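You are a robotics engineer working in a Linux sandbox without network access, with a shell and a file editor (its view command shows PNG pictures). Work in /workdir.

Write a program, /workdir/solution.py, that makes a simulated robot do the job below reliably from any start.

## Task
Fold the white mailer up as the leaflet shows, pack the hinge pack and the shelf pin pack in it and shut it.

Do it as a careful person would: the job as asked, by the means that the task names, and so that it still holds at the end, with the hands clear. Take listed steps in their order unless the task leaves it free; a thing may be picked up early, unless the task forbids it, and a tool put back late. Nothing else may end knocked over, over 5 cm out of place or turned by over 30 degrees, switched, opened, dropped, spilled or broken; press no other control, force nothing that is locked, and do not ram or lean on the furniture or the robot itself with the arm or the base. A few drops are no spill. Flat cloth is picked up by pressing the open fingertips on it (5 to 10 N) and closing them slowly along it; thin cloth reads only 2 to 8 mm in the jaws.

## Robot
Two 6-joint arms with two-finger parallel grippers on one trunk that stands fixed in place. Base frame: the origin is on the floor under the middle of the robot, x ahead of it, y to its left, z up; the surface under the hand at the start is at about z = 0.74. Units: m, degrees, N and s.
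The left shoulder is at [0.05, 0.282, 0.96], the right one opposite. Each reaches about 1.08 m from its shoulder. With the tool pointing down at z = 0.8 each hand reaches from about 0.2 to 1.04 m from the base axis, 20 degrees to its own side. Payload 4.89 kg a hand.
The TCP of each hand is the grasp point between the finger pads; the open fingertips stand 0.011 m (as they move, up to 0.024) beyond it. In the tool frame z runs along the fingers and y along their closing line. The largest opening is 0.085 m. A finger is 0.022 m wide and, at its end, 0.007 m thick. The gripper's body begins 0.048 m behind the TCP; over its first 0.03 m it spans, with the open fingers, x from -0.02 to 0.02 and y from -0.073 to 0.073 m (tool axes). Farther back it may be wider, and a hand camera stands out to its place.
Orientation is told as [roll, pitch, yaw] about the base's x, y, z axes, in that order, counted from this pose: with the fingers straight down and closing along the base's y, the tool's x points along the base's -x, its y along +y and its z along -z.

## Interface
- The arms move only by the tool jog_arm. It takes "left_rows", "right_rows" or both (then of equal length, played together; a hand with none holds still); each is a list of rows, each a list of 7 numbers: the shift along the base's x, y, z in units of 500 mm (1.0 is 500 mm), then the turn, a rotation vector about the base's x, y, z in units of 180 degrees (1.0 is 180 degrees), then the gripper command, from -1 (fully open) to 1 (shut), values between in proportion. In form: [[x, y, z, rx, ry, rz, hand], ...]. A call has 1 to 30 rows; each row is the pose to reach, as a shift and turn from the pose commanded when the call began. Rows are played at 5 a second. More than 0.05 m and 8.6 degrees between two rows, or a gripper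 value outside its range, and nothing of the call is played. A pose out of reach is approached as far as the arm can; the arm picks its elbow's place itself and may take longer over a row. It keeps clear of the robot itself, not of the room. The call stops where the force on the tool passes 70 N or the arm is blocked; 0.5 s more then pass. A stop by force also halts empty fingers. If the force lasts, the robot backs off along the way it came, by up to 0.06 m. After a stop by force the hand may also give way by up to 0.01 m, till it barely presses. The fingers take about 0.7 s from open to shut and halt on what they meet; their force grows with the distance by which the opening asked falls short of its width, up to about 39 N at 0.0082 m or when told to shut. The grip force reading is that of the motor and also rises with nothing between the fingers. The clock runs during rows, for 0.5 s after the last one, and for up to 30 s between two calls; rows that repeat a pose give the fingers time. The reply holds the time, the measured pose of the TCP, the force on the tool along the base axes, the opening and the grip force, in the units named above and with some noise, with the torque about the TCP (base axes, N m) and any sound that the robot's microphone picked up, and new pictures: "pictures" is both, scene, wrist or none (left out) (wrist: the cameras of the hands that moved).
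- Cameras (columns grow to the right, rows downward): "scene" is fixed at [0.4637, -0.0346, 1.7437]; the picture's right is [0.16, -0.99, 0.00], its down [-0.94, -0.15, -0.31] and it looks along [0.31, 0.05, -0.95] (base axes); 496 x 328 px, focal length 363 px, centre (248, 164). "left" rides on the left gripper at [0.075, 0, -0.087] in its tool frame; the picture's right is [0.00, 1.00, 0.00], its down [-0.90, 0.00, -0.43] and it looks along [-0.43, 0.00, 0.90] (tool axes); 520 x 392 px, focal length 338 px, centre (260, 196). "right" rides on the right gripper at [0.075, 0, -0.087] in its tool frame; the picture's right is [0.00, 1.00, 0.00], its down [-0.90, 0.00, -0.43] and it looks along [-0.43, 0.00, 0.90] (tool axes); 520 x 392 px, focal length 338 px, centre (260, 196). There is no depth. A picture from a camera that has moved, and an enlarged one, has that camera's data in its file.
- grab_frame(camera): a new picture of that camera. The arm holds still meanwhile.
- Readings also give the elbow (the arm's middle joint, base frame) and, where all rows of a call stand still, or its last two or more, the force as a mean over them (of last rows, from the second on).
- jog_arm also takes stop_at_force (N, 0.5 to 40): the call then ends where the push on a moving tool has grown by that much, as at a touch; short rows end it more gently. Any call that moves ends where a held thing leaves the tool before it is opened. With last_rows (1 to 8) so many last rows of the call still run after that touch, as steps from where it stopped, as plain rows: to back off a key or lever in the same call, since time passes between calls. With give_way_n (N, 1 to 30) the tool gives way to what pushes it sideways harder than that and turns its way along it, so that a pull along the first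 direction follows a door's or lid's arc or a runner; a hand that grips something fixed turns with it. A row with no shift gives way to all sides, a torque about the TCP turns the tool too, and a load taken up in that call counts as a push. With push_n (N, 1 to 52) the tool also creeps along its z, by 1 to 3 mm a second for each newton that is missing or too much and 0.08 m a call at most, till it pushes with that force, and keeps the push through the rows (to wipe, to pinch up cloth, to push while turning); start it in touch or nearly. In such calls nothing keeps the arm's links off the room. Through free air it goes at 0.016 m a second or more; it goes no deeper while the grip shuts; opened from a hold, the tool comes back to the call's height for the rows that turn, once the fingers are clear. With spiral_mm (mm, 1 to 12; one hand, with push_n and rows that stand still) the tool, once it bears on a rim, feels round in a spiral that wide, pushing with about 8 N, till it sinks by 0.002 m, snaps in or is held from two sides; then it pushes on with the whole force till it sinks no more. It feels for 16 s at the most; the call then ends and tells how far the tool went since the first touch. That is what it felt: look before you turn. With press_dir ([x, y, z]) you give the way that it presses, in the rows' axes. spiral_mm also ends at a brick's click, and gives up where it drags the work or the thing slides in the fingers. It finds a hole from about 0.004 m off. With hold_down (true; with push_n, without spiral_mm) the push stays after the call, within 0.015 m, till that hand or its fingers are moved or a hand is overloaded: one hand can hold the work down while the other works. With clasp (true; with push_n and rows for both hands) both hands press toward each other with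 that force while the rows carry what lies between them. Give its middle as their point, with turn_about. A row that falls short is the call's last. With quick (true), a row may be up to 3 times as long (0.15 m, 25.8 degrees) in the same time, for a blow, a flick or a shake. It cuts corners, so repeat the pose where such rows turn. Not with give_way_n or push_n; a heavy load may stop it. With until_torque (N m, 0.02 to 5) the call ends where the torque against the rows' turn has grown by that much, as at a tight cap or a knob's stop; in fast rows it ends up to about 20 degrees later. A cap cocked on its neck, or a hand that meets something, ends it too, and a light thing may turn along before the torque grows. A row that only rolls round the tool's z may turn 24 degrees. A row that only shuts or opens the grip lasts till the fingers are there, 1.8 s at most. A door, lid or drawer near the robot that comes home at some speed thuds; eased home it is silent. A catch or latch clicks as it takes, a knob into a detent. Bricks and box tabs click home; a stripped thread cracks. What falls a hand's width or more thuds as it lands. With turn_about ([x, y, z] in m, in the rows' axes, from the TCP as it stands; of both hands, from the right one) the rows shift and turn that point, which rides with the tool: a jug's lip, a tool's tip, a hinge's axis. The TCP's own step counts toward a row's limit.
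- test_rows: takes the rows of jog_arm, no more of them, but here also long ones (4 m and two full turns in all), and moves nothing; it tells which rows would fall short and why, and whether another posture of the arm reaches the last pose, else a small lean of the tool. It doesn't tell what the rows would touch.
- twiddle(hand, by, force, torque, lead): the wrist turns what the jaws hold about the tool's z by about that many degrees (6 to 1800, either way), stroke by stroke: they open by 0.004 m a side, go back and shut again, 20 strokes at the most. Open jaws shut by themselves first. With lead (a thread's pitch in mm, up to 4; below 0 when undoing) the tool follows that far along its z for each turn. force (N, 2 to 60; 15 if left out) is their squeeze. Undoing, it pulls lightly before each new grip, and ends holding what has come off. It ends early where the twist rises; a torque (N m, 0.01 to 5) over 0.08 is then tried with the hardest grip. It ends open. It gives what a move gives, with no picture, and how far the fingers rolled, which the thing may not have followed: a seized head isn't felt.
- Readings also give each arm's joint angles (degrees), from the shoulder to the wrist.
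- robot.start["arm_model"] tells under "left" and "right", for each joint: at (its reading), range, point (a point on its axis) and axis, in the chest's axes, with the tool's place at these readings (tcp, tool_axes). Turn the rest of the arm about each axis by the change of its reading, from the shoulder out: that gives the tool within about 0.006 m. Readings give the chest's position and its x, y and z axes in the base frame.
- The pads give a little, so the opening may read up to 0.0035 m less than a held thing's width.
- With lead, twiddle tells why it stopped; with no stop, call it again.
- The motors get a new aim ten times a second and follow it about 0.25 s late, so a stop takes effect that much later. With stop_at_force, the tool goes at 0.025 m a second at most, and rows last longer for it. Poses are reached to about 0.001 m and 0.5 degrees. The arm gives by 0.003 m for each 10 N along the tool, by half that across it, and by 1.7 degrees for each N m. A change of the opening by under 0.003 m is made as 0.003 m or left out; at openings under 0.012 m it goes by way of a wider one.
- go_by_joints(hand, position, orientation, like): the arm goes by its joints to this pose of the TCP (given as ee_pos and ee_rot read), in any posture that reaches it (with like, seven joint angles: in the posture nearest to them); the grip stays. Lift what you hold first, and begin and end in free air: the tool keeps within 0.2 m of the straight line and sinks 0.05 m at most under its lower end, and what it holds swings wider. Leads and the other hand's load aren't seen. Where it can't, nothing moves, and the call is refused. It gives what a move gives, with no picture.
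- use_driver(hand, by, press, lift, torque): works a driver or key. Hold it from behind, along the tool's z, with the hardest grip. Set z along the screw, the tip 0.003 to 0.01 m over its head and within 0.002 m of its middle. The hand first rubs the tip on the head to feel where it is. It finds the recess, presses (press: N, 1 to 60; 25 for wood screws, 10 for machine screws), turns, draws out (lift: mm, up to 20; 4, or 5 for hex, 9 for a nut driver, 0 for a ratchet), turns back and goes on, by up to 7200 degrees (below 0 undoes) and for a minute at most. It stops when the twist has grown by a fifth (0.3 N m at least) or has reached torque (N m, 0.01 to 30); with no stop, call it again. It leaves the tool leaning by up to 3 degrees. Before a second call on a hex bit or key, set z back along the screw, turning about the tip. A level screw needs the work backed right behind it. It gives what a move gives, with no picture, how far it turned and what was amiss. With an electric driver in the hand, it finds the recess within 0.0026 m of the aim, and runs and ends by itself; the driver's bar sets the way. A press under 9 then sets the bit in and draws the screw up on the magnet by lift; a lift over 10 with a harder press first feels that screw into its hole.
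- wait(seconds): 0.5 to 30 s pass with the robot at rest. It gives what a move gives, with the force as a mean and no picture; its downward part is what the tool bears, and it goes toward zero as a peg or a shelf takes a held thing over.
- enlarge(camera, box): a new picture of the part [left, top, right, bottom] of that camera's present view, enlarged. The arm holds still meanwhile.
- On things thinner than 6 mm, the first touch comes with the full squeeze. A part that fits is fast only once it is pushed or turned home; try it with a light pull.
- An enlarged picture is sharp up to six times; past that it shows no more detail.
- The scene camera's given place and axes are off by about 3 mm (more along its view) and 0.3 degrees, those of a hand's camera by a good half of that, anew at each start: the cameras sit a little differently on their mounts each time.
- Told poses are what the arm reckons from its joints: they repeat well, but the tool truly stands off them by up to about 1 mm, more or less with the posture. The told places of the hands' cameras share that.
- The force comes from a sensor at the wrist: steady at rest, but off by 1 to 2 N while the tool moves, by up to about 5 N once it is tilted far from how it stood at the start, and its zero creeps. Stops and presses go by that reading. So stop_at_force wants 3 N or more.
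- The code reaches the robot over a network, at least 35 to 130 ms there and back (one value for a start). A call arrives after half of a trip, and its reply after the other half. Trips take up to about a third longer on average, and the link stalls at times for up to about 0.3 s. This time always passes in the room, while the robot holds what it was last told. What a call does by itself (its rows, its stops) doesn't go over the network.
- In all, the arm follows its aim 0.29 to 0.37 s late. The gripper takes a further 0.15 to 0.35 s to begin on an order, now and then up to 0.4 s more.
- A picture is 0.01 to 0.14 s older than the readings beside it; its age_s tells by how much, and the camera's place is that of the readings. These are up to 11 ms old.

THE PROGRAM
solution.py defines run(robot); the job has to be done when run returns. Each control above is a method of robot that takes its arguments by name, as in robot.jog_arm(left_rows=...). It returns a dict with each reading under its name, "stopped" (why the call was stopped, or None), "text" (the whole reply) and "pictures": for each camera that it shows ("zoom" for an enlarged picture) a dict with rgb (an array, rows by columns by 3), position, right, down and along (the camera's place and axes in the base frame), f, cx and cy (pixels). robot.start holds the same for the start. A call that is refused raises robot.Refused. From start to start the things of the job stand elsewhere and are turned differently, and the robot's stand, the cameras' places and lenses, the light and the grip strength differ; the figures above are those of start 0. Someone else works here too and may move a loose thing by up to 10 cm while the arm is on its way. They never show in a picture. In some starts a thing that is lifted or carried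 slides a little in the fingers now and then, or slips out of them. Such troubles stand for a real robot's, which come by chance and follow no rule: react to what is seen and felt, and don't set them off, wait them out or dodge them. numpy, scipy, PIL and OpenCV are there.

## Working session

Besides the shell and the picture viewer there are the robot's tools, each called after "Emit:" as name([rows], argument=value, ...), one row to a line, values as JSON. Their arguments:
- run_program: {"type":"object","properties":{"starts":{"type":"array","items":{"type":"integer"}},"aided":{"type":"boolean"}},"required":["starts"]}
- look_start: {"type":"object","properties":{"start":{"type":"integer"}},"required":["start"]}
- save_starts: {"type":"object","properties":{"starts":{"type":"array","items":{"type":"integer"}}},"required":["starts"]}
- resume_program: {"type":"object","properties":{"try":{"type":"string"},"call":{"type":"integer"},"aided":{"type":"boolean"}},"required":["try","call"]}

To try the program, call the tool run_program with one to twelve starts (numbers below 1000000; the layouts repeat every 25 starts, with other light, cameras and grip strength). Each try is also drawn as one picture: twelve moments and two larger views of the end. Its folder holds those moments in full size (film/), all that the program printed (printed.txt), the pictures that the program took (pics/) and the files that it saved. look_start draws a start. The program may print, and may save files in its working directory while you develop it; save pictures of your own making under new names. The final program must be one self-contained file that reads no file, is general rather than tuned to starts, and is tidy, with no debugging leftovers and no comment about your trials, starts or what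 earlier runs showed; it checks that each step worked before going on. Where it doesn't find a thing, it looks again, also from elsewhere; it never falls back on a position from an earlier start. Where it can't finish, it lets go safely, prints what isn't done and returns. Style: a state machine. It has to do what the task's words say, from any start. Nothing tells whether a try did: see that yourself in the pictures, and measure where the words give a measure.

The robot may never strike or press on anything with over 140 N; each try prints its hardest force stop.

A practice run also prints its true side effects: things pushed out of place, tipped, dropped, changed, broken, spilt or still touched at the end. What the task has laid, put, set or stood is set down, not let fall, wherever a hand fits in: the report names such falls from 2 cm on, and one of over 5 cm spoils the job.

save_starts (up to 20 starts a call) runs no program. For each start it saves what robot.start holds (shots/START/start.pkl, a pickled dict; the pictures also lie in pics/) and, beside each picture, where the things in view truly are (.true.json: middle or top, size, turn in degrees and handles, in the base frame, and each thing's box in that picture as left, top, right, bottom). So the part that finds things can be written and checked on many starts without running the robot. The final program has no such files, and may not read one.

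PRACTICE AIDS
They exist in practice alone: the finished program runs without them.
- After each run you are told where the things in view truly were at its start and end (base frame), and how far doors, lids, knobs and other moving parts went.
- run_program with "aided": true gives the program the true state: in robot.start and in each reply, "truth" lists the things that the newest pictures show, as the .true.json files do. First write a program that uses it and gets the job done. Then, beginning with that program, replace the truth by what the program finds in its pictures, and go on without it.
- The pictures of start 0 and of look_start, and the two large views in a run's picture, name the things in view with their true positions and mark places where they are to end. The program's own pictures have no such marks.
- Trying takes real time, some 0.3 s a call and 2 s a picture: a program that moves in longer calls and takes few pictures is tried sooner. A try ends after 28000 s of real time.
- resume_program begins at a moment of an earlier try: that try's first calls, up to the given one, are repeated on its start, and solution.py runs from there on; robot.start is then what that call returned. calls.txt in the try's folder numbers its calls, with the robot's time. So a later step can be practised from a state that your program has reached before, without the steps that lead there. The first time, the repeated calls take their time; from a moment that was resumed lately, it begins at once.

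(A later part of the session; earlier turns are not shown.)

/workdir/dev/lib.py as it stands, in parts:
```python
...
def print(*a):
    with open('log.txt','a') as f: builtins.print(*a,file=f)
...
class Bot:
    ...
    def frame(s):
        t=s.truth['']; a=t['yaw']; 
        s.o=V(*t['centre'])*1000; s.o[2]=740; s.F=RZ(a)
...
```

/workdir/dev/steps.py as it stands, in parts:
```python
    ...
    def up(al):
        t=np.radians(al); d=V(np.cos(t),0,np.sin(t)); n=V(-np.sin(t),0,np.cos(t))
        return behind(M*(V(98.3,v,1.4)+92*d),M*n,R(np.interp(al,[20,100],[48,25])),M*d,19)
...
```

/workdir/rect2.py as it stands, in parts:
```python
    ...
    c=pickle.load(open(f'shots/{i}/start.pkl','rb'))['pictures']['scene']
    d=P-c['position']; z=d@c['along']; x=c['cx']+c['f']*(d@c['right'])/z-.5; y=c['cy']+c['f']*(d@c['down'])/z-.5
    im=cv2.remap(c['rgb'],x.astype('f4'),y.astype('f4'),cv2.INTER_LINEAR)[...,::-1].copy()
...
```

View /workdir/pics/m.png

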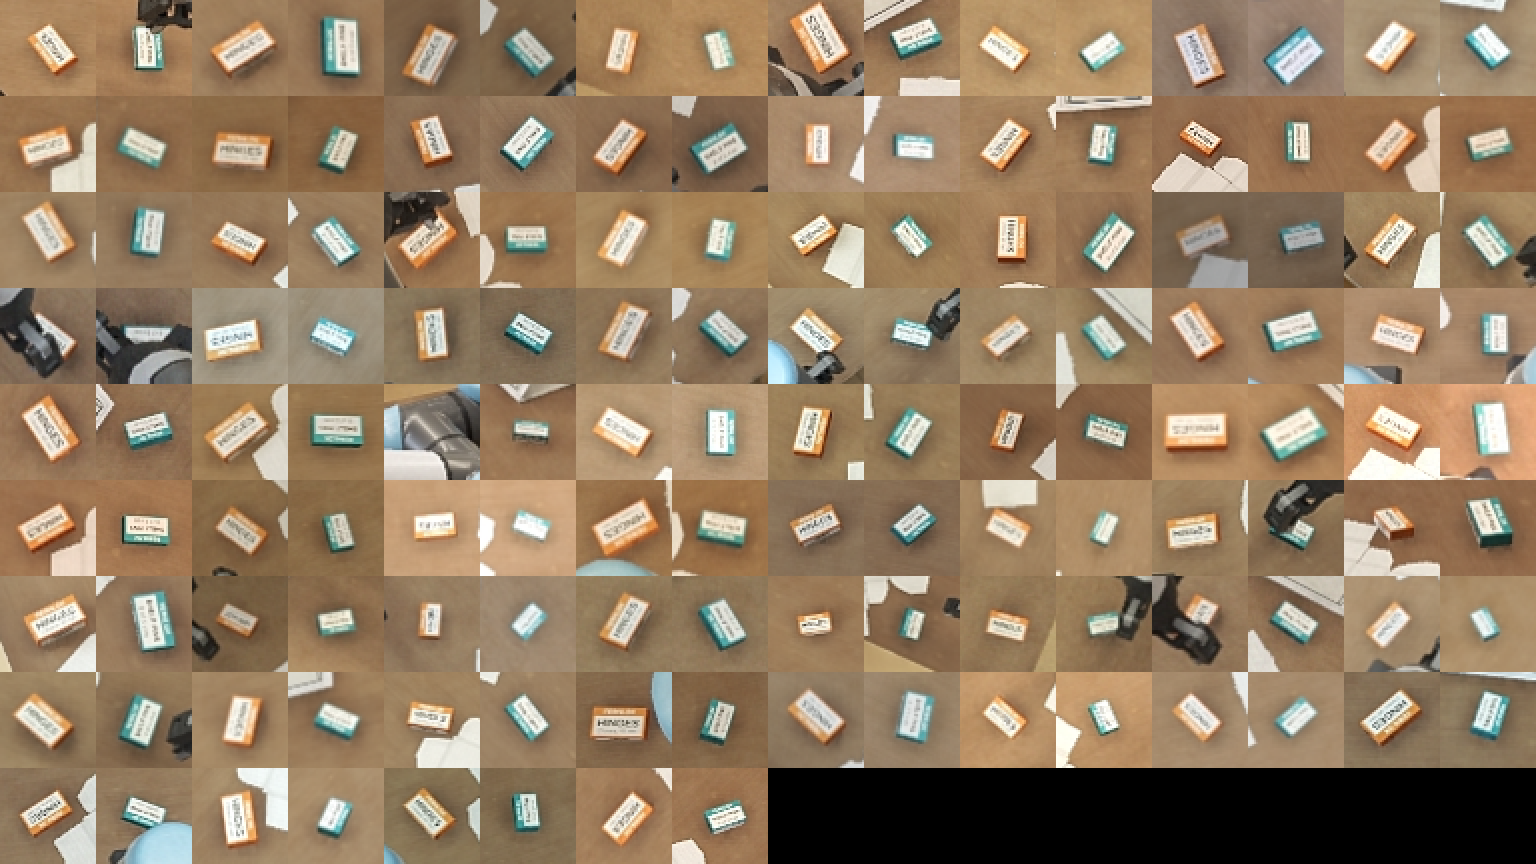

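```bash
mkdir -p /workdir/src; cd /workdir; cat > src/a_geo.py <<'E'
"""Folds the white mailer as its leaflet shows, packs both packs into it and shuts it.

Lengths are in mm, angles in degrees. The mailer's own frame has its origin under the
middle of the base, u to the right, v towards the lid and z up. A hand's pose is
(fingertips, axes, opening) in that frame.
"""
import re

import cv2
import numpy as np
from scipy.optimize import least_squares
from scipy.spatial.transform import Rotation


# ---------------------------------------------------------------- geometry

def V(*values):
    return np.array(values, float)


def turn(axis, degrees):
    axis = np.asarray(axis, float)
    return Rotation.from_rotvec(axis / np.linalg.norm(axis) * np.radians(degrees)).as_matrix()


def RX(degrees):
    return turn((1, 0, 0), degrees)


def RY(degrees):
    return turn((0, 1, 0), degrees)


def RZ(degrees):
    return turn((0, 0, 1), degrees)


def cos_sin(degrees):
    return np.cos(np.radians(degrees)), np.sin(np.radians(degrees))


def wrap(degrees, period=360):
    return (degrees + period / 2) % period - period / 2


def inside(points, polygon):
    """Which of the points (n x 2) lie in the polygon."""
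    a = np.asarray(polygon, float)
    b = np.roll(a, -1, 0)
    x, y = points[:, :1], points[:, 1:2]
    rise = np.where(b[:, 1] == a[:, 1], 1e-9, b[:, 1] - a[:, 1])
    crossed = ((a[:, 1] > y) != (b[:, 1] > y)) & (x < a[:, 0] + (y - a[:, 1]) * (b[:, 0] - a[:, 0]) / rise)
    return crossed.sum(1) % 2 == 1


# ---------------------------------------------------------------- the things

TABLE_Z = 740.0
CARD = 2.8
HALF_WIDTH, HALF_DEPTH = 98.3, 51.5     # from the middle of the base to its creases
EAR_CREASE, WING_CREASE, LID_DEPTH = 94.9, 87.1, 99.8
LID_CREASE = V(0, HALF_DEPTH, 54.2)     # once the back wall stands
BLANK_MIDDLE, BLANK_RADIUS = V(0, 45, 0), 230
SIDES = {-1: 'left', 1: 'right'}
PACKS = {'hinge pack': V(70, 40, 18), 'shelf pin pack': V(60, 36, 18)}


def make_panels():
    """name -> (parent, point on the crease, direction away from it, outline on the flat blank)"""
    def mirrored(half):
        return half + [(-u, v) for u, v in half[::-1] if u]

    panels = {
        'base': (None, None, None, mirrored([(98.3, -51.5), (98.3, 51.5)])),
        'front wall': ('base', (0, -51.5), (0, -1), mirrored(
            [(0, -93.6), (5.5, -95.2), (9.5, -99.1), (11, -104.6), (96, -104.6), (96, -51.5)])),
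        'back wall': ('base', (0, 51.5), (0, 1), mirrored([(96, 51.5), (96, 105)])),
        'lid': ('back wall', (0, 104.3), (0, 1), mirrored([(88.1, 104.3), (88.1, 205.1)])),
        'tuck flap': ('lid', (0, 204.1), (0, 1), mirrored(
            [(82.8, 204.1), (82.8, 230), (81.1, 238.4), (76.4, 245.6), (69.2, 250.3), (60.8, 252)]))}
    ear = [(94.9, 55), (138.7, 55), (142.7, 59), (142.7, 86.8), (117.7, 101.3), (94.9, 103)]
    for s, side in SIDES.items():
        for name, parent, crease, outline in (
                ('front ear', 'front wall', 94.9, [(u, -v) for u, v in ear]),
                ('back ear', 'back wall', 94.9, ear),
                ('outer wall', 'base', 98.3, [(98.3, -53.2), (152.6, -53.2), (152.6, 53.2), (98.3, 53.2)]),
                ('wall top', f'{side} outer wall', 151.3,
                 [(151.3, -49.2), (158.1, -48.9), (158.1, 48.9), (151.3, 49.2)]),
                ('inner wall', f'{side} wall top', 158.1,
                 [(158.1, -48.9), (209.7, -45.9), (209.7, -10), (212.7, -8), (212.7, 8), (209.7, 10),
                  (209.7, 45.9), (158.1, 48.9)]),
                ('lid wing', 'lid', 87.1,
                 [(87.1, 107.7), (96, 109), (103, 112.5), (110, 118), (117, 127), (124, 137), (131.3, 150),
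                  (131.3, 182.7), (87.1, 197.7)])):
            panels[f'{side} {name}'] = (parent, (s * crease, 0), (s, 0), [(s * u, v) for u, v in outline])
    return panels


def make_rim(panels):
    """Points along the panels' borders: panel number, place, outward normal, and whether the border is a cut."""
    number, places, normals = [], [], []
    for i, (_, _, _, outline) in enumerate(panels.values()):
        for a, b in zip(V(*outline), np.roll(outline, -1, 0)):
            length = np.linalg.norm(b - a)
            count = int(length / 5)
            normal = V(b[1] - a[1], a[0] - b[0]) / length
            if inside(((a + b) / 2 + normal * 0.5)[None], outline)[0]:
                normal = -normal
            for k in range(count):
                number.append(i)
                places.append(a + (b - a) * (k + 0.5) / count)
                normals.append(normal)
    places, normals = np.array(places), np.array(normals)
    joined = np.any([inside(places + 0.6 * normals, panel[3]) for panel in panels.values()], 0)
    return np.array(number), places, np.c_[normals, np.zeros(len(normals))], ~joined


PANELS = make_panels()
RIM_PANEL, RIM_PLACE, RIM_NORMAL, RIM_CUT = make_rim(PANELS)


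class Mailer:
    """Where the mailer lies and how far each of its creases is folded."""

    def __init__(self, x, y, yaw, z=TABLE_Z, angles=None):
        self.x, self.y, self.yaw, self.z = x, y, yaw, z
        self.angles = dict(angles or {})

    def origin(self):
        return V(self.x, self.y, self.z)

    def get(self, name):
        return self.angles.get(name, 0.0) if name in PANELS else getattr(self, name)

    def changed(self, values):
        other = Mailer(self.x, self.y, self.yaw, self.z, self.angles)
        for name, value in values.items():
            if name in PANELS:
                other.angles[name] = value
            else:
                setattr(other, name, value)
        return other

    def placed(self):
        """For each panel, the turn and the shift from the flat blank into the base frame."""
        place = {'base': (RZ(self.yaw), self.origin())}
        for name, (parent, point, away, _) in PANELS.items():
            if parent:
                fold, crease = turn((away[1], -away[0], 0), self.get(name)), V(*point, CARD / 2)
                axes, shift = place[parent]
                place[name] = (axes @ fold, axes @ (crease - fold @ crease) + shift)
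        return np.array([p[0] for p in place.values()]), np.array([p[1] for p in place.values()])


E
cat > src/b_vision.py <<'E'
# ---------------------------------------------------------------- seeing

class View:
    """A picture with its camera's place; the pixels that show a gripper are marked as hidden."""

    def __init__(self, camera, picture, grippers=(), table_colour=None):
        self.camera = camera
        self.rgb = picture['rgb'].astype(np.float32)
        self.told_eye = 1000 * V(*picture['position'])
        self.told_axes = V(picture['right'], picture['down'], picture['along'])
        self.f, self.centre = picture['f'], V(picture['cx'], picture['cy']) - 0.5
        self.remount(np.zeros(6))
        self.hidden = np.zeros(self.rgb.shape[:2], np.float32)
        for corners in grippers:
            if ((corners - self.eye) @ self.axes[2]).max() > 25:
                cv2.fillConvexPoly(self.hidden, cv2.convexHull(self.project(corners).astype(np.int32)), 1)
        self.table_colour = self.measure_table_colour() if table_colour is None else table_colour
        red, _, blue = self.table_colour
        # Nil on the table, in its shadows and on the card's brown cut edges; positive on white card.
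        self.pale = cv2.GaussianBlur(self.rgb[..., 2] - blue / red * self.rgb[..., 0], (0, 0), 0.7)
        smooth = cv2.GaussianBlur(self.rgb, (0, 0), 1.0)
        self.white = np.clip(self.pale / (smooth[..., 0] + 25) * 9 - 0.6, 0, 1) * (smooth[..., 0] > 0.45 * red)
        self.white = self.white.astype(np.float32)
        self.full_step = max(12.0, 0.33 * (1 - blue / red) * red)

    def remount(self, error):
        """Corrects the camera's place by a shift (mm) and a turn (degrees) in its own axes."""
        self.eye = self.told_eye + error[:3] @ self.told_axes
        self.axes = Rotation.from_rotvec(np.radians(error[3:])).as_matrix() @ self.told_axes

    def project(self, points):
        d = (points - self.eye) @ self.axes.T
        return self.centre + self.f * d[..., :2] / np.maximum(d[..., 2:], 10)

    def rays(self, pixels):
        return np.concatenate([(pixels - self.centre) / self.f, np.ones_like(pixels[..., :1])], -1) @ self.axes

    def on_plane(self, pixels, z):
        rays = self.rays(pixels)
        return self.eye + rays * (z - self.eye[2]) / np.minimum(rays[..., 2:], -1e-3)

    def sample(self, image, pixels, outside=0.0):
        grid = pixels.astype(np.float32).reshape(-1, pixels.shape[-2], 2)
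        values = cv2.remap(image, grid, None, cv2.INTER_LINEAR, borderValue=(outside,) * 3)
        return values.reshape(pixels.shape[:-1] + image.shape[2:])

    def shows(self, pixels):
        return self.sample(self.hidden, pixels, 1.0) < 0.1

    def from_above(self, xs, ys, z):
        """The pixels under a grid of places on a level plane."""
        x, y = np.meshgrid(xs, ys, indexing='ij')
        return self.project(np.stack([x, y, np.full(x.shape, z)], -1))

    def measure_table_colour(self):
        """The colour of the warm-toned part of the surface in front of the robot."""
        pixels = self.from_above(np.arange(700, 1000, 6), np.arange(-420, 420, 6), TABLE_Z)
        colours = self.sample(self.rgb, pixels)[self.shows(pixels)] + 1
        if len(colours) < 200:
            colours = self.rgb.reshape(-1, 3) + 1
        colours = colours[colours[:, 0] > 0.4 * np.median(colours[:, 0])]
        warmth = np.log(colours[:, 0] / colours[:, 2])
        return np.median(colours[warmth > np.percentile(warmth, 85) - 0.15], 0)


class Rim:
    """The borders of the mailer's white faces that a view must show as a step from pale to not pale."""

    def __init__(self, view, mailer):
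        self.view = view
        axes, shifts = mailer.placed()
        eyes = np.einsum('kji,kj->ki', axes, view.eye - shifts)
        self.panel, self.normal = RIM_PANEL, RIM_NORMAL
        self.flat = np.c_[RIM_PLACE, CARD * (eyes[RIM_PANEL, 2] > CARD / 2)]
        pixels, across = self.project(mailer)
        gaze = eyes[RIM_PANEL] - self.flat
        distance = np.linalg.norm(gaze, axis=1)
        facing, on_cut = abs(gaze[:, 2]) / distance, (gaze * RIM_NORMAL).sum(1) / distance
        unhidden = self.depth(pixels, axes, eyes) > distance - 4 / np.maximum(facing, 0.2)
        free_behind = np.all([np.isinf(self.depth(pixels + k * across, axes, eyes)) for k in (3, 6)], 0)
        cut_shows = RIM_CUT & (on_cut * CARD * view.f / distance > 1.2)
        keep = (unhidden & (facing > 0.17) & (free_behind | cut_shows)
                & view.shows(pixels - 4 * across) & view.shows(pixels + 4 * across))
        self.panel, self.normal, self.flat = RIM_PANEL[keep], RIM_NORMAL[keep], self.flat[keep]
        self.outline = free_behind[keep]

    def depth(self, pixels, axes, eyes):
        """How far the nearest panel is along each pixel's ray."""
        rays = self.view.rays(pixels)
        rays /= np.linalg.norm(rays, axis=1, keepdims=True)
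        nearest = np.full(len(rays), np.inf)
        for panel, panel_axes, eye in zip(PANELS.values(), axes, eyes):
            local = rays @ panel_axes
            t = (CARD / 2 - eye[2]) / (local[:, 2] + 1e-9)
            hit = (t > 0) & inside(eye[:2] + local[:, :2] * t[:, None], panel[3])
            nearest[hit] = np.minimum(nearest[hit], t[hit])
        return nearest

    def points(self, placed, offset=0.0):
        axes, shifts = placed
        return np.einsum('kij,kj->ki', axes[self.panel], self.flat + offset) + shifts[self.panel]

    def project(self, mailer):
        """Each border point's pixel, and the direction in the picture that leads off its face."""
        placed = mailer.placed()
        pixels, along, out = (self.view.project(self.points(placed, offset))
                              for offset in (0.0, np.cross(self.normal, (0, 0, 1)), self.normal))
        across = (along - pixels)[:, ::-1] * (1, -1)
        across *= np.sign((across * (out - pixels)).sum(1, keepdims=True))
        return pixels, across / (np.linalg.norm(across, axis=1, keepdims=True) + 1e-9)

    def match(self, mailer, reach):
        """The step next to each border point, within reach pixels: its pixel, direction and strength (0 to 1)."""
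        pixels, across = self.project(mailer)
        if not len(pixels):
            return pixels, across, np.zeros(0)
        offsets = np.arange(-reach - 2, reach + 2.1, 0.5)
        lines = pixels[:, None] + offsets[:, None] * across[:, None]
        aside = across[:, None, ::-1] * (1, -1)
        profile = np.mean([self.view.sample(self.view.pale, lines + k * aside) for k in (-2, -1, 0, 1, 2)], 0)
        step = (profile[:, :-6] - profile[:, 6:]) / self.view.full_step * self.view.shows(lines[:, 3:-3])
        before, here, after, offsets = step[:, :-2], step[:, 1:-1], step[:, 2:], offsets[4:-4]
        peaks = np.where((here >= before) & (here > after), np.clip(here, 0, 1), 0)
        best = np.arange(len(step)), np.argmax(peaks * (1 - 0.5 * abs(offsets) / reach), 1)
        bend = np.minimum(before[best] - 2 * here[best] + after[best], -1e-6)
        shift = offsets[best[1]] + 0.5 * np.clip((before[best] - after[best]) / (2 * bend), -1, 1)
        return pixels + shift[:, None] * across, across, np.clip(peaks[best] * 2 - 0.3, 0, 1)


def agreement(views, mailer, names=PANELS, reach=2):
    """Of these panels' border points, how many should show, and how many do."""
    numbers = [i for i, name in enumerate(PANELS) if name in names]
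    strengths = []
    for view in views:
        rim = Rim(view, mailer)
        strengths.append(rim.match(mailer, reach)[2][np.isin(rim.panel, numbers)])
    strengths = np.concatenate(strengths)
    return len(strengths), strengths.sum()


def fit_mailer(views, mailer, spreads, reaches=(12, 8, 4, 2), mounts=None):
    """Fits the numbers named in spreads, each held near its given value by its spread.

    With mounts (camera -> error), the errors of the cameras' places are fitted as well.
    """
    names, cameras = list(spreads), list(mounts or ())
    given = V(*map(mailer.get, names), *[0] * 6 * len(cameras))
    spread = V(*spreads.values(), *[1.5, 1.5, 2.5, 0.2, 0.2, 0.2] * len(cameras))

    def apply(values):
        for camera, error in zip(cameras, values[len(names):].reshape(-1, 6)):
            mounts[camera] = error
        for view in views:
            if view.camera in cameras:
                view.remount(mounts[view.camera])
        return mailer.changed(dict(zip(names, values)))

    def misses(values):
        placed = apply(values).placed()
        return np.concatenate([((rim.view.project(rim.points(placed)) - found) * across).sum(1)
                               for rim, (found, across, _) in zip(rims, matches)])

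    values = given.copy()
    for reach in np.repeat(reaches, 2):
        now = apply(values)
        rims = [Rim(view, now) for view in views]
        matches = [rim.match(now, reach) for rim in rims]
        strength = np.concatenate([match[2] for match in matches])
        first = misses(values)
        slopes = np.array([misses(values + step) - first for step in 0.01 * np.eye(len(values))]).T / 0.01
        change = np.zeros(len(values))
        for scale in reach * V(1, 0.6, 0.4, 0.3, 0.3):
            weight = 0.5 * strength / (1 + ((first + slopes @ change) / scale) ** 2) ** 2
            change = np.linalg.solve(slopes.T * weight @ slopes + np.diag(spread ** -2),
                                     (given - values) / spread ** 2 - slopes.T @ (weight * first))
        values += change
    return apply(values)


def search_mailer(views, mailer, span, yaw_span, step, count=4):
    """The places within span of the given one where the outline best parts white from not white."""
    shifts = np.stack(np.meshgrid(*[np.arange(-span, span + 1, step)] * 2, [0]), -1).reshape(-1, 3)
    yaws = np.arange(-yaw_span, yaw_span + 1, step / 2)
    scores = np.zeros((len(yaws), len(shifts)))
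    for view in views:
        rim = Rim(view, mailer)
        for sign in (-1, 1) if rim.outline.any() else ():
            points = rim.points(mailer.placed(), sign * step * rim.normal)[rim.outline][::2] - mailer.origin()
            white = np.where(view.hidden > 0, 0.5, view.white).astype(np.float32)
            for i, yaw in enumerate(yaws):
                pixels = view.project(mailer.origin() + shifts[:, None] + points @ RZ(yaw).T)
                scores[i] -= sign * view.sample(white, pixels, 0.5).sum(1)
    found = []
    for _ in range(count):
        i, j = np.unravel_index(np.argmax(scores), scores.shape)
        found.append(mailer.changed({'x': mailer.x + shifts[j, 0], 'y': mailer.y + shifts[j, 1],
                                     'yaw': wrap(mailer.yaw + yaws[i])}))
        scores[np.ix_(abs(wrap(yaws - yaws[i])) < 1.2 * step,
                      np.linalg.norm(shifts - shifts[j], axis=1) < 2.2 * step)] = -np.inf
    return found


def surplus(views, mailer, names=PANELS, reach=2):
    """By how much the border points that show outweigh those that are missing."""
    expected, seen = agreement(views, mailer, names, reach)
    return seen - 0.5 * expected


def find_table(view, z):
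    """The table top's near edge (x) and its right and left ends (y), or None."""
    xs, ys = np.arange(380, 1000, 3.0), np.arange(-800, 800, 5.0)
    pixels = view.from_above(xs, ys, z)
    tone = np.log((view.sample(cv2.GaussianBlur(view.rgb, (0, 0), 0.8), pixels) + 4) / (view.table_colour + 4))
    unlike = np.sqrt(((tone[..., 0] - tone[..., 1]) / 0.06) ** 2 + ((tone[..., 1] - tone[..., 2]) / 0.11) ** 2
                     + (tone[..., 1] / 0.3) ** 2)
    known = view.shows(pixels) & (view.sample(view.white, pixels) < 0.6)
    votes = np.clip(1.1 - unlike, -0.6, 0.6) * known
    profile = votes[:, abs(ys) < 380].mean(1)
    steps = np.convolve(profile, np.r_[np.ones(10), -np.ones(10)], 'valid') / 10
    row = np.argmax(steps + 0.3 * np.cumsum(profile[::-1])[::-1][10:len(steps) + 10] / len(profile)) + 10
    if steps[row - 10] < 0.15:
        return None
    profile = np.cumsum(votes[row + 5:row + 100].mean(0) - 0.02)
    middle = len(ys) // 2
    return xs[row] - 1.5, ys[np.argmin(profile[:middle])], ys[middle + np.argmax(profile[middle:])]


E
cat > dev/t1.py <<'E'
import json,pickle,time,sys
for f in ('a_geo','b_vision'): exec(open(f'/workdir/src/{f}.py').read())
np.set_printoptions(precision=1,suppress=True,linewidth=200)
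def load(i):
    th={}
    for c in ('scene','left','right'):
        for t in json.load(open(f'shots/{i}/pics/000_{c}.true.json'))['things']: th[t['name']]=t
    return pickle.load(open(f'shots/{i}/start.pkl','rb')),th
if __name__=='__main__':
  res={}
  for i in range(68):
    s,th=load(i); t0=time.time(); v=View('scene',s['pictures']['scene'])
    c=search_mailer([v],Mailer(760,0,-90),260,180,14)
    fits=[fit_mailer([v],m,dict(x=20,y=20,yaw=10),(6,3,2)) for m in c]
    sc=[surplus([v],m) for m in fits]; m=fits[int(np.argmax(sc))]; e,n=agreement([v],m)
    t=th['white mailer']; tb=find_table(v,740)
    res.setdefault(i%25,[]).append(f"[{m.x-1000*t['centre'][0]:.0f},{m.y-1000*t['centre'][1]:.0f},{wrap(m.yaw-t['yaw']):.1f} #{np.argmax(sc)} {n/e:.2f} T{tb and '%.0f,%.0f,%.0f'%tb}]")
  for k in res: print(k,*res[k])
  print(time.time()-t0)
E
python3 dev/t1.py
```

```text
0 [-1,-6,0.2 #1 0.99 T600,-395,535] [3,7,0.1 #0 0.99 T598,-645,560] [2,5,0.5 #0 0.98 T600,-650,480]
1 [4,-4,-0.1 #0 0.75 T552,-395,645] [3,-2,-0.1 #0 0.99 T550,-505,695] [2,-1,-0.7 #2 0.97 T514,-505,395]
2 [-8,4,-0.1 #0 0.99 T594,-700,500] [0,-6,-0.6 #1 0.99 T556,-570,495] [-1,1,-0.2 #2 0.98 T600,-685,495]
3 [-6,1,-0.2 #0 0.98 T546,-550,650] [1,-2,-0.3 #2 0.99 T508,-375,650] [-1,2,-0.4 #0 0.98 T546,-555,650]
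4 [9,-10,-0.4 #0 0.99 T556,-615,480] [-2,-2,-0.2 #2 0.99 T546,-370,595] [1,5,-0.5 #1 0.98 T550,-600,450]
5 [-6,3,-0.3 #2 0.99 T538,-650,555] [1,7,-0.0 #0 0.97 T550,-595,510] [4,4,0.1 #0 0.99 T552,-645,555]
6 [-8,-6,-0.5 #0 0.99 T544,-375,635] [2,-9,-0.3 #0 0.98 T550,-520,685] [-5,4,-0.3 #0 0.98 T544,-500,655]
7 [-1,1,-0.0 #1 0.99 T450,-430,515] [-3,-2,-0.6 #0 0.99 T496,-525,480] [-2,-2,-0.1 #0 0.96 T456,-415,395]
8 [-6,1,-0.5 #2 0.98 T546,-700,460] [-1,1,-0.1 #0 0.99 T546,-705,375] [1,3,-0.3 #0 0.99 T550,-695,500]
9 [-9,-1,-0.1 #3 0.99 T516,-330,690] [5,-1,-0.8 #2 0.87 T552,-520,715] [-3,5,-0.1 #2 0.99 T546,-500,700]
10 [1,3,-0.8 #3 0.99 T546,-535,450] [-1,1,-0.5 #3 0.98 T546,-705,500] [4,-1,-0.4 #0 0.98 T552,-710,345]
11 [-6,-2,0.0 #3 0.99 T544,-415,540] [-3,4,-0.2 #1 0.99 T498,-650,390] [5,-1,-0.3 #0 0.98 T556,-650,390]
12 [-1,-4,-0.1 #1 0.98 T690,-610,675] [1,0,0.3 #1 0.99 T702,-605,595] [5,1,0.0 #0 0.98 T706,-605,600]
13 [-2,2,-0.2 #3 0.99 T552,-635,600] [-4,1,-0.4 #0 0.98 T594,-460,595] [3,-2,0.0 #0 0.99 T604,-535,515]
14 [5,5,0.2 #0 0.98 T600,-600,605] [6,2,0.4 #1 0.99 T606,-470,605] [4,0,0.2 #0 0.99 T594,-605,600]
15 [-3,-1,0.4 #3 0.98 T598,-605,475] [-3,1,-0.1 #1 0.99 T594,-605,600] [-3,4,0.5 #0 0.99 T592,-595,575]
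16 [9,-4,-0.2 #0 0.98 T558,-710,495] [-7,1,-0.3 #1 0.99 T538,-705,495] [4,1,0.1 #1 0.99 T510,-515,500]
17 [-4,-2,0.3 #0 0.99 T648,-595,580] [2,-5,0.1 #0 0.99 T648,-560,650] [-8,-2,-0.1 #3 0.99 T642,-560,645]
18 [2,3,-0.1 #0 0.97 T502,-600,440] [-2,-2,-0.2 #3 0.97 T496,-650,540]
19 [0,-0,-0.2 #3 0.99 T652,-700,495] [5,-1,0.0 #1 0.99 T654,-705,495]
20 [3,6,0.0 #3 0.97 T552,-600,570] [-2,-1,-0.0 #0 0.96 T550,-600,485]
21 [6,-3,-0.3 #3 0.87 T504,-445,570] [1,9,-0.2 #2 0.99 T502,-360,445]
22 [1,-7,0.1 #1 0.99 T546,-550,500] [4,10,0.2 #0 0.98 T556,-470,615]
23 [-2,-1,-0.5 #2 0.98 T550,-250,655] [11,-1,-0.5 #2 0.99 T610,-290,695]
24 [-3,-5,-0.1 #2 0.99 T496,-520,365] [1,5,-0.1 #0 0.99 T502,-420,410]
1.0904407501220703
```

```bash
cd /workdir; cat > /tmp/t.py <<'E'
exec(open('/workdir/dev/t1.py').read().split("if __name__")[0])
tiles=[]
for i in (51,28,7,9,36,13,66,48):
    s,th=load(i); v=View('scene',s['pictures']['scene']); tb=find_table(v,740)
    xs,ys=np.arange(1000,380,-3.0),np.arange(800,-800,-3.0)
    im=v.sample(v.rgb,v.from_above(xs,ys,740)).astype(np.uint8).copy()
    r=int((1000-tb[0])/3); im[r,::6]=(255,0,0)
    cv2.putText(im,f'{i} {v.table_colour}',(5,15),0,.5,(255,0,0)); tiles.append(im)
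cv2.imwrite('pics/m.png',np.vstack([np.hstack(tiles[i:i+2]) for i in range(0,8,2)])[...,::-1])
E
python3 /tmp/t.py
```

```text
(no output)
```

View /workdir/pics/m.png

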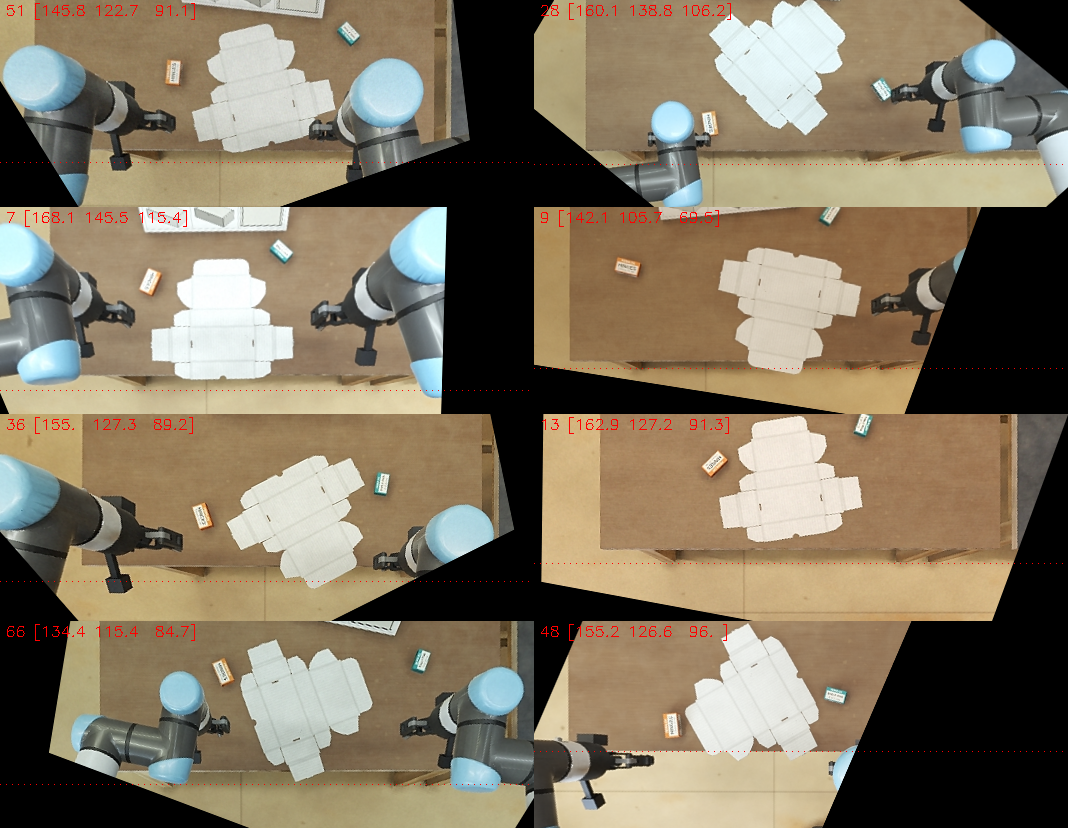

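```bash
cd /workdir; python3 - <<'E'
s=open('src/b_vision.py').read()
s=s[:s.index('def find_table(')]+'''def straight_steps(view, pixels, width):
    """For each row of a grid of pixels, how strong a change of colour runs along all of it."""
    tone = np.log(view.sample(view.rgb, pixels) + 6)
    tone = np.dstack([tone[..., 1], 2 * (tone[..., 1] - tone[..., 0]), tone[..., 1] - tone[..., 2]])
    known = view.shows(pixels) & (view.sample(view.white, pixels) < 0.9)
    steps = np.zeros(len(pixels))
    for row in range(width, len(pixels) - width):
        usable = known[row - width:row + width + 1].all(0)
        if usable.sum() > 0.2 * len(usable):
            change = tone[row + 1:row + width + 1, usable].mean(0) - tone[row - width:row, usable].mean(0)
            steps[row] = np.linalg.norm(np.median(change, 0))
    return steps


def find_table_edge(view, z, nearest=420, farthest=800):
    """The x of the table top's near edge, or None."""
    xs = np.arange(nearest, farthest, 1.0)
    steps = straight_steps(view, view.from_above(xs, np.arange(-480, 480, 4.0), z), 8)
    row = np.argmax(steps)
    near = slice(max(row - 4, 0), row + 5)
    return np.average(xs[near], weights=steps[near] ** 4) if steps[row] > 0.12 else None


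def find_table_end(view, z, edge, s):
    """How far the table top is seen to reach to the side s."""
    ys = np.arange(300, 700, 3.0)
    pixels = view.from_above(np.arange(edge + 20, edge + 300, 4.0), -s * ys, z).swapaxes(0, 1)
    ends = (straight_steps(view, pixels, 3) > 0.12) | (view.shows(pixels).mean(1) < 0.2)
    return ys[np.argmax(ends)] if ends.any() else ys[-1]


class Pack:
    """A pack lying on a level surface; size is its length, width and height as it lies."""

    def __init__(self, name, size, x, y, yaw, z):
        self.name, self.size, self.yaw = name, size, yaw
        self.foot = V(x, y, z)

    def corners(self):
        unit = V(*[(a, b, c) for a in (-0.5, 0.5) for b in (-0.5, 0.5) for c in (0, 1)])
        return self.foot + unit * self.size @ RZ(self.yaw).T


def pack_colour(view, name):
    """Where the picture has the pack's colour: orange for the hinges, teal for the shelf pins."""
    rgb = cv2.GaussianBlur(view.rgb, (0, 0), 0.6)
    tone = np.log((rgb + 12) / (view.table_colour + 12))
    redness = tone[..., 0] - tone[..., 1]
    if name == 'hinge pack':
        found = (redness > 0.16) & (tone[..., 0] - tone[..., 2] > 0.2) & (tone[..., 0] > -0.7)
    else:
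        found = (redness < -0.45) & (tone[..., 2] - tone[..., 1] < 0.5) & (tone[..., 1] > -1.0)
    return found & (view.hidden == 0)


def find_pack(view, name, z, wanted):
    """Fits the pack's outline round each patch of its colour whose place is wanted; gives the best and its miss in mm."""
    size = PACKS[name]
    colour = pack_colour(view, name)
    scale = view.f / (view.eye[2] - z)
    gap = 2 * int(5 * scale) + 1
    count, patches = cv2.connectedComponents(cv2.dilate(colour.astype(np.uint8), np.ones((gap, gap), np.uint8)))
    directions = V(*[cos_sin(a) for a in range(0, 360, 10)]).T
    best = None, np.inf
    for label in range(1, count):
        pixels = np.argwhere(colour & (patches == label))[:, ::-1].astype(float)
        if len(pixels) < 60 * scale ** 2:
            continue
        x, y, _ = view.on_plane((pixels.min(0) + pixels.max(0)) / 2, z + size[2] / 2)
        if not wanted(x, y):
            continue
        extent = np.sort(pixels @ directions, 0)[-2] + 0.5
        for lying, penalty in ((size, 0), (size[[0, 2, 1]], 1)):
            for yaw in (0, 60, 120):
                fit = least_squares(
                    lambda p: ((view.project(Pack(name, lying, *p, z).corners()) @ directions).max(0) - extent) / scale,
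                    (x, y, yaw), loss='soft_l1', max_nfev=25)
                miss = np.sqrt(np.mean(fit.fun ** 2)) + penalty
                if miss < best[1]:
                    best = Pack(name, lying, *fit.x, z), miss
    return best


'''
open('src/b_vision.py','w').write(s)
E
cat > /tmp/t.py <<'E'
exec(open('/workdir/dev/t1.py').read().split("if __name__")[0])
res={}
for i in range(68):
    s,th=load(i); v=View('scene',s['pictures']['scene']); e=find_table_edge(v,740)
    o=f"[{e and round(e)} {find_table_end(v,740,e or 600,-1):.0f},{find_table_end(v,740,e or 600,1):.0f}"
    for k in PACKS:
        p,miss=find_pack(v,k,740,lambda x,y:(e or 600)<x<1100 and abs(y)<600)
        o+=' none' if p is None else (f" {np.linalg.norm(p.foot[:2]-1000*V(*th[k]['centre'][:2])):.0f}/{miss:.0f}" if k in th else ' ?')
    res.setdefault(i%25,[]).append(o+']')
for k in res: print(k,*res[k])
E
python3 /tmp/t.py
```

```text
0 [573 597,435 816/14 791/5] [601 555,642 16/7 727/16] [602 552,642 32/20 18/28]
1 [553 699,357 19/24 6/5] [553 690,495 34/22 12/9] [525 468,495 31/21 13/9]
2 [593 498,699 26/29 19/8] [597 489,699 27/22 9/10] [600 495,522 none 19/10]
3 [546 642,540 none none] [528 642,423 none 301/5] [550 648,699 29/24 272/25]
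4 [557 663,606 17/12 7/7] [547 591,363 none 18/10] [551 501,639 none 18/10]
5 [540 549,390 36/22 811/11] [552 552,546 29/20 216/6] [554 549,636 none none]
6 [544 684,333 40/13 14/5] [551 684,507 48/28 26/22] [544 699,519 27/23 16/5]
7 [648 645,537 16/6 15/10] [495 540,543 19/6 18/9] [617 636,555 23/7 17/10]
8 [546 495,690 none 22/8] [546 426,699 none 9/5] [552 498,687 none 16/9]
9 [537 690,378 39/23 412/13] [553 699,507 none 672/2] [547 465,489 30/18 29/15]
10 [551 498,504 15/6 10/5] [549 495,699 39/22 26/24] [554 699,399 29/21 235/17]
11 [543 537,549 20/5 12/4] [551 699,639 17/6 17/5] [555 438,645 30/21 24/22]
12 [None 588,597 38/27 30/26] [702 594,597 34/19 7/6] [705 594,597 none 28/24]
13 [593 597,594 19/8 29/14] [596 597,411 26/12 14/5] [604 699,597 13/6 6/6]
14 [603 603,603 9/6 13/8] [605 597,438 14/7 13/9] [600 597,594 15/7 13/11]
15 [598 525,597 31/11 32/23] [597 597,597 20/9 14/5] [581 534,588 21/6 24/14]
16 [559 489,699 35/22 7/6] [542 393,690 38/20 18/9] [556 321,699 29/19 11/5]
17 [648 639,546 24/5 24/20] [616 639,549 26/18 none] [642 645,555 29/9 16/23]
18 [501 699,642 14/5 17/9] [498 537,645 23/9 17/9]
19 [652 492,699 none 31/18] [655 492,699 none 6/5]
20 [553 606,594 12/10 267/8] [550 588,591 none none]
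21 [505 699,420 27/8 5/6] [501 483,411 28/23 27/10]
22 [549 558,600 none 24/24] [554 612,456 22/9 16/5]
23 [569 699,510 34/21 226/7] [611 699,300 none 27/19]
24 [497 366,480 41/25 825/30] [500 699,543 14/7 156/20]
```

```bash
cd /workdir; cat > src/c_arms.py <<'E'
# ---------------------------------------------------------------- moving

class Failed(Exception):
    """A step did not come out as it should."""


TOOL_AT_ZERO = np.diag([-1.0, 1.0, -1.0])
DOWN = RZ(90) @ TOOL_AT_ZERO    # fingers down, closing along u, camera towards the robot
CAMERA_PLACE = V(75, 0, -111)   # in the tool's axes, from the shut fingertips
WIDE = 85


def to(tip=None, axes=None, opening=None, speed=None):
    """A waypoint; what is left out stays as it is."""
    return tip, axes, opening, speed


STILL = [to()]


def tip_length(opening):
    """How far the fingertips stand beyond the TCP."""
    return 24 - 53.8 * (0.9962 - np.sqrt(1 - (opening / 114.3 - 0.087) ** 2))


def leaning(tilt, towards, roll=0):
    """The hand with its wrist tilted towards a direction (0 is +u, 90 is +v)."""
    return RZ(towards + 90) @ RX(tilt) @ RZ(roll - towards - 90) @ DOWN


def bulk(axes, direction=V(0, 0, 1)):
    """How far the corners of the shut fingertips stand out from their middle in a direction."""
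    return 11 * abs(direction @ axes[:, 0]) + 6.5 * abs(direction @ axes[:, 1])


def pushing(point, normal, axes, outward=None, overlap=0):
    """The shut fingertips against a panel's back at a point, to push it along its normal.

    Where the fingers lie across the panel's border, outward leads to it and overlap is its distance.
    """
    shank = -axes[:, 2]
    across_border = overlap * max(0, normal @ shank) / max(shank @ outward, 0.3) if overlap else 0
    return to(point - normal * (bulk(axes, normal) + across_border + CARD / 2), axes, 0)


def looking(eye, target, roll=0):
    """The pose that puts the camera at eye, with the target in the part of its picture that the fingers leave free."""
    gaze = (V(*target) - eye) / np.linalg.norm(V(*target) - eye)
    x = np.cross(RZ(roll) @ DOWN[:, 1], gaze)
    x /= np.linalg.norm(x)
    axes = np.column_stack([x, np.cross(gaze, x), gaze]) @ RY(13.5)
    return to(eye - axes @ CAMERA_PLACE, axes, 0)


def gripper_shape(opening, whole):
    """Convex parts round the fingers (or the whole gripper), in the tool's axes from the fingertips."""
    def slab(half_width, outline):
        return V(*[(x, y, -back) for x in (-half_width, half_width) for y, back in outline])

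    h = opening / 2
    finger = [(h - 3, -3), (h + 10, -3), (h + 17, 38), (h - 3, 42)]
    links = [(h - 2, 38), (h + 17, 33), (h + 36, 44), (66 + h / 4, 85), (40, 110), (0, 100)]
    parts = [slab(width, [(s * y, back) for y, back in outline])
             for s in SIDES for width, outline in ((14, finger), (22, links))]
    if whole:
        parts += [slab(48, [(-48, 90), (48, 90), (-60, 330), (60, 330)]),
                  slab(32, [(-26, 90), (26, 90), (-26, 145), (26, 145)]) + (70, 0, 0)]
    return parts


class Arms:
    """Both arms, moved along waypoints in a work frame. A hand is -1 (left) or 1 (right)."""

    def __init__(self, robot):
        self.robot, self.reply = robot, robot.start
        self.origin, self.axes = V(0, 0, TABLE_Z), RZ(-90)
        self.aim = {s: (*self.measured(s), self.opening(s)) for s in SIDES}
        self.clicks = 0

    def call(self, control, **arguments):
        try:
            reply = getattr(self.robot, control)(**arguments)
        except self.robot.Refused as refusal:
            raise Failed(f'the robot refused a call: {refusal}')
        if 'left_ee_pos' in reply:
            self.reply = reply
        self.clicks += 'click' in str(reply.get('heard'))
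        return reply

    def work_at(self, origin, yaw):
        self.origin, self.axes = V(*origin), RZ(yaw)

    def measured(self, s):
        turned = Rotation.from_euler('xyz', self.reply[SIDES[s] + '_ee_rot'], degrees=True).as_matrix()
        return 1000 * V(*self.reply[SIDES[s] + '_ee_pos']), turned @ TOOL_AT_ZERO

    def opening(self, s):
        return 1000 * self.reply[SIDES[s] + '_gripper_width']

    def local(self, tcp, axes, opening):
        return (tcp + axes[:, 2] * tip_length(opening) - self.origin) @ self.axes, self.axes.T @ axes, opening

    def tip(self, s):
        """Where the fingertips are."""
        return self.local(*self.measured(s), self.opening(s))[0]

    def pose(self, s):
        """The pose that the hand was last told."""
        return self.local(*self.aim[s])

    def follow(self, s):
        """Takes the pose that the hand has as the one it was told."""
        self.aim[s] = (*self.measured(s), self.aim[s][2])

    def grippers(self, camera):
        """The grippers' parts as that camera may see them, in the base frame."""
        parts = []
        for s, side in SIDES.items():
            tcp, axes = self.measured(s)
            tip = tcp + axes[:, 2] * tip_length(self.opening(s))
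            parts += [tip + part @ axes.T for part in gripper_shape(self.opening(s), side != camera)]
        return parts

    def path(self, s, waypoints, speed, turn_rate=40):
        """The poses of the TCP in the base frame, five to a second."""
        poses, now = [], self.pose(s)
        for *goal, own_speed in waypoints:
            tip, axes, opening = now
            now = [old if new is None else new for old, new in zip(now, goal)]
            shift, swing = V(*now[0]) - tip, Rotation.from_matrix(now[1] @ axes.T).as_rotvec()
            seconds = max((np.linalg.norm(shift) + 24 * np.linalg.norm(swing)) / (own_speed or speed),
                          np.degrees(np.linalg.norm(swing)) / turn_rate, abs(now[2] - opening) / 125)
            count = max(1, int(np.ceil(5 * seconds - 1e-6)))
            for t in np.arange(1, count + 1) / count:
                turned = self.axes @ Rotation.from_rotvec(swing * t).as_matrix() @ axes
                width = opening + (now[2] - opening) * t
                poses.append((self.origin + self.axes @ (tip + shift * t) - turned[:, 2] * tip_length(width),
                              turned, width))
            now[0] = V(*now[0])
        return poses

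    def rows(self, s, poses):
        tcp, axes, _ = self.aim[s]
        return [[*map(float, (place - tcp) / 500),
                 *map(float, Rotation.from_matrix(turned @ axes.T).as_rotvec() / np.pi),
                 float(np.clip(1 - 2 * opening / WIDE, -1, 1))] for place, turned, opening in poses]

    def move_both(self, ways, speed=220, **options):
        """Takes each hand through its waypoints. True if a touch that was asked for ended the move."""
        paths = {s: self.path(s, way, speed) for s, way in ways.items()}
        length = max(map(len, paths.values()))
        paths = {s: path + path[-1:] * (length - len(path)) for s, path in paths.items()}
        done = 0
        while done < length:
            end = min(length, done + 30)
            while end > done + 1 and any(Rotation.from_matrix(pose[1] @ self.aim[s][1].T).magnitude() > 2.9
                                         for s in paths for pose in paths[s][done:end]):
                end -= 1
            rows = {SIDES[s] + '_rows': self.rows(s, paths[s][done:end]) for s in paths}
            stopped = self.call('jog_arm', **rows, **options)['stopped']
            slid_off = bool(stopped) and 'left the tool' in stopped
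            if slid_off:
                row = re.search(r'row (\d+)', stopped)
                end = min(end, done + max(1, int(row.group(1)))) if row else end
            for s in paths:
                self.aim[s] = paths[s][end - 1]
                if stopped or 'push_n' in options:
                    self.follow(s)
                elif np.linalg.norm(self.measured(s)[0] - self.aim[s][0]) > 22:
                    raise Failed(f'the {SIDES[s]} hand did not get to its place')
            if stopped and not slid_off:
                if 'stop_at_force' in options:
                    return True
                raise Failed(f'a move was stopped: {stopped}')
            done = min(end, length - 1) if slid_off and end > done + 1 else end
        return False

    def move(self, s, waypoints, speed=220, **options):
        return self.move_both({s: waypoints}, speed, **options)

    def reaches(self, s, waypoints):
        reply = self.call('test_rows', **{SIDES[s] + '_rows': self.rows(s, self.path(s, waypoints, 5000, 5000))})
        return 'short' not in reply['text']

    def wait(self, seconds):
        self.call('wait', seconds=seconds)

    def hold_down(self, s, u, v, axes):
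        """Presses the card on the table, and keeps pressing while the other hand works."""
        self.move(s, [to((u, v, CARD + bulk(axes) + 3), axes, 0)], 120)
        self.move(s, STILL * 5, push_n=22, hold_down=True, press_dir=[0, 0, -1])
        if abs(self.tip(s)[2] - bulk(axes) - CARD) > 6:
            raise Failed('the mailer is not under the hand')

    def lift_off(self, s, shift):
        self.move(s, [to(self.pose(s)[0] + shift)] + STILL * 2, 200)
        self.follow(s)


E
python3 - <<'E'
s=open('/workdir/src/b_vision.py').read()
s=s.replace('''def pack_colour(''','''def find_spots(view, z, wanted, count=6):
    """The places on the table that look most like a small thing lying there."""
    xs, ys = np.arange(400, 1200, 4.0), np.arange(-700, 700, 4.0)
    pixels = view.from_above(xs, ys, z + 12)
    tone = np.log(view.sample(view.rgb, pixels) + 10)
    contrast = np.linalg.norm(np.dstack([tone[..., 1], 2 * (tone[..., 0] - tone[..., 2])]) - np.dstack([
        cv2.medianBlur(np.uint8(40 * channel + 30), 41) / 40 - 0.75
        for channel in (tone[..., 1], 2 * (tone[..., 0] - tone[..., 2]) + 1)]) + (0, 1), axis=2)
    contrast = np.minimum(contrast, 0.5) * view.shows(pixels)
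    x, y = np.meshgrid(xs, ys, indexing='ij')
    score = (cv2.GaussianBlur(contrast, (0, 0), 3) - cv2.GaussianBlur(contrast, (0, 0), 12)) * wanted(x, y)
    spots = []
    for _ in range(count):
        best = np.unravel_index(np.argmax(score), score.shape)
        spots.append(V(x[best], y[best], z + 12))
        score[np.hypot(x - x[best], y - y[best]) < 55] = -1
    return spots


def pack_colour(''')
open('/workdir/src/b_vision.py','w').write(s)
E
cat > dev/overlay.py <<'E'
import builtins, pickle, sys, os
np.set_printoptions(precision=1, suppress=True, linewidth=200)
def log(*a):
    with open('log.txt','a') as f: builtins.print(*a,file=f)
def print(*a):
    log('PRINT',*a); builtins.print(*a)
TRUTH={}; SEEN=[]; COUNT=[0]; PICS=[0]
def _note(r):
    if 'truth' in r:
        SEEN[:]=[t['name'].replace('white mailer','').strip() for t in r['truth']]
        for n,t in zip(SEEN,r['truth']): TRUTH[n]=t
def _short(n): return ''.join(x[0] for x in n.split()) if n!='lid' else 'lid'
def true_pose():
    t=TRUTH.get('')
    if t is None: return None
    return V(*t['centre'])*1000,t['yaw'],'' in SEEN
def _ang(self):
    o=' '.join(f"{_short(n)}={TRUTH[n]['now']:.0f}" for n in sorted(SEEN) if 'now' in TRUTH[n] and abs(TRUTH[n]['now'])>0.4)
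    p=true_pose()
    if p and p[2]:
        d=(p[0]-self.origin)@self.axes; o+=f" @{d[0]:.0f},{d[1]:.0f},{d[2]:.0f} y{p[1]:.0f}"+(f" tilt{TRUTH['']['tilt']}" if TRUTH[''].get('tilt') else '')
    return o
_call=Arms.call
def _logged(self,control,**k):
    if not COUNT[0]: _note(self.robot.start)
    r=_call(self,control,**k); _note(r); COUNT[0]+=1
    f=sys._getframe(1); where=[]
    while f:
        if f.f_code.co_name not in ('move','move_both','<dictcomp>','<listcomp>','wait') and len(where)<2: where.append(f'{f.f_code.co_name}:{f.f_lineno}')
        f=f.f_back
    g=lambda v:','.join(f'{x:.1f}' for x in v)
    if control in ('jog_arm','wait'):
        hs=[s for s in SIDES if SIDES[s]+'_rows' in k or np.linalg.norm(self.reply[SIDES[s]+'_contact_force'])>7]
        log(f"[{COUNT[0]} {r['clock']:.0f}s {'<'.join(where)}]",*[f"{SIDES[s][0]}:{g(self.tip(s))} F {g(V(*r[SIDES[s]+'_contact_force'])@self.axes)} w{self.opening(s):.1f}" for s in hs],'|',_ang(self),*(['STOP',r['stopped'][:70]] if r['stopped'] else []),*(['HEARD',r['heard']] if r.get('heard') else []),*(['FELLSHORT'] if 'fell short' in r['text'] or 'short by' in r['text'] else []))
    if control=='test_rows': log(f"[{COUNT[0]} test_rows]",{k:v for k,v in r.items() if k!='truth'} if 'VERB' in globals() else r['text'][:100])
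    if control in ('grab_frame','enlarge'):
        PICS[0]+=1
        with open(f'v{PICS[0]:03d}.pkl','wb') as fh: pickle.dump(dict(camera=k['camera'],control=control,picture=r['pictures']['zoom' if control=='enlarge' else k['camera']],grippers=self.grippers(k['camera']),truth={n:TRUTH[n] for n in SEEN},known=dict(TRUTH),where=where,call=COUNT[0]),fh)
    return r
Arms.call=_logged
E
cat > dev/s1.py <<'E'
VERB=1
def run(robot):
    arms=Arms(robot)
    arms.move_both({s:[to(arms.tip(s)*(1,1,0)+(0,0,max(300,arms.tip(s)[2]))),to((480*s,380,300),DOWN,0)] for s in SIDES})
    def view(c,box=None,tc=None):
        r=arms.call('enlarge',camera=c,box=box) if box else arms.call('grab_frame',camera=c)
        return View(c,r['pictures']['zoom' if box else c],arms.grippers(c),tc)
    v=view('scene')
    for k in PACKS:
        c=v.project(V(*TRUTH[k]['centre'])*1000)+(3,-2); h=v.f/1000*V(90,60); c=np.clip(c,h,2*v.centre-h)
        view('scene',[float(x) for x in (*(c-h),*(c+h))])
    edge=find_table_edge(v,740) or 600
    arms.work_at((edge+68,0,740),-90)
    log(arms.reaches(1,[to((100,0,50))]),arms.reaches(1,[to((100,500,50))]))
    arms.move_both({s:[looking(V(120*s,-45,430),(20*s,45,0))] for s in SIDES})
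    view('left'); view('right')
    arms.move_both({s:[looking(V(230*s,40,270),(120*s,40,0),80*s)] for s in SIDES})
    view('left'); view('right')
    for k,s in zip(PACKS,(-1,1)):
        t=TRUTH[k]; arms.work_at((*V(*t['centre'][:2])*1000,740),-90)
        R=RX(25)@DOWN
        arms.move(s,[to(V(0,0,7)-R[:,2]*120,R,WIDE)]); view(SIDES[s])
        arms.move(s,[to(V(0,0,7)-R[:,2]*50,R,WIDE)]); view(SIDES[s])
        arms.move(s,[to(V(150*s,-100,250),R,WIDE)])
E
cat > mk.sh <<'E'
#!/bin/bash
cd /workdir
if [ -z "$1" ]; then cat src/*.py > solution.py; else cat src/*.py dev/overlay.py dev/$1.py > solution.py; fi
python3 -m py_compile solution.py
E
./mk.sh s1
```

```text
(no output)
```

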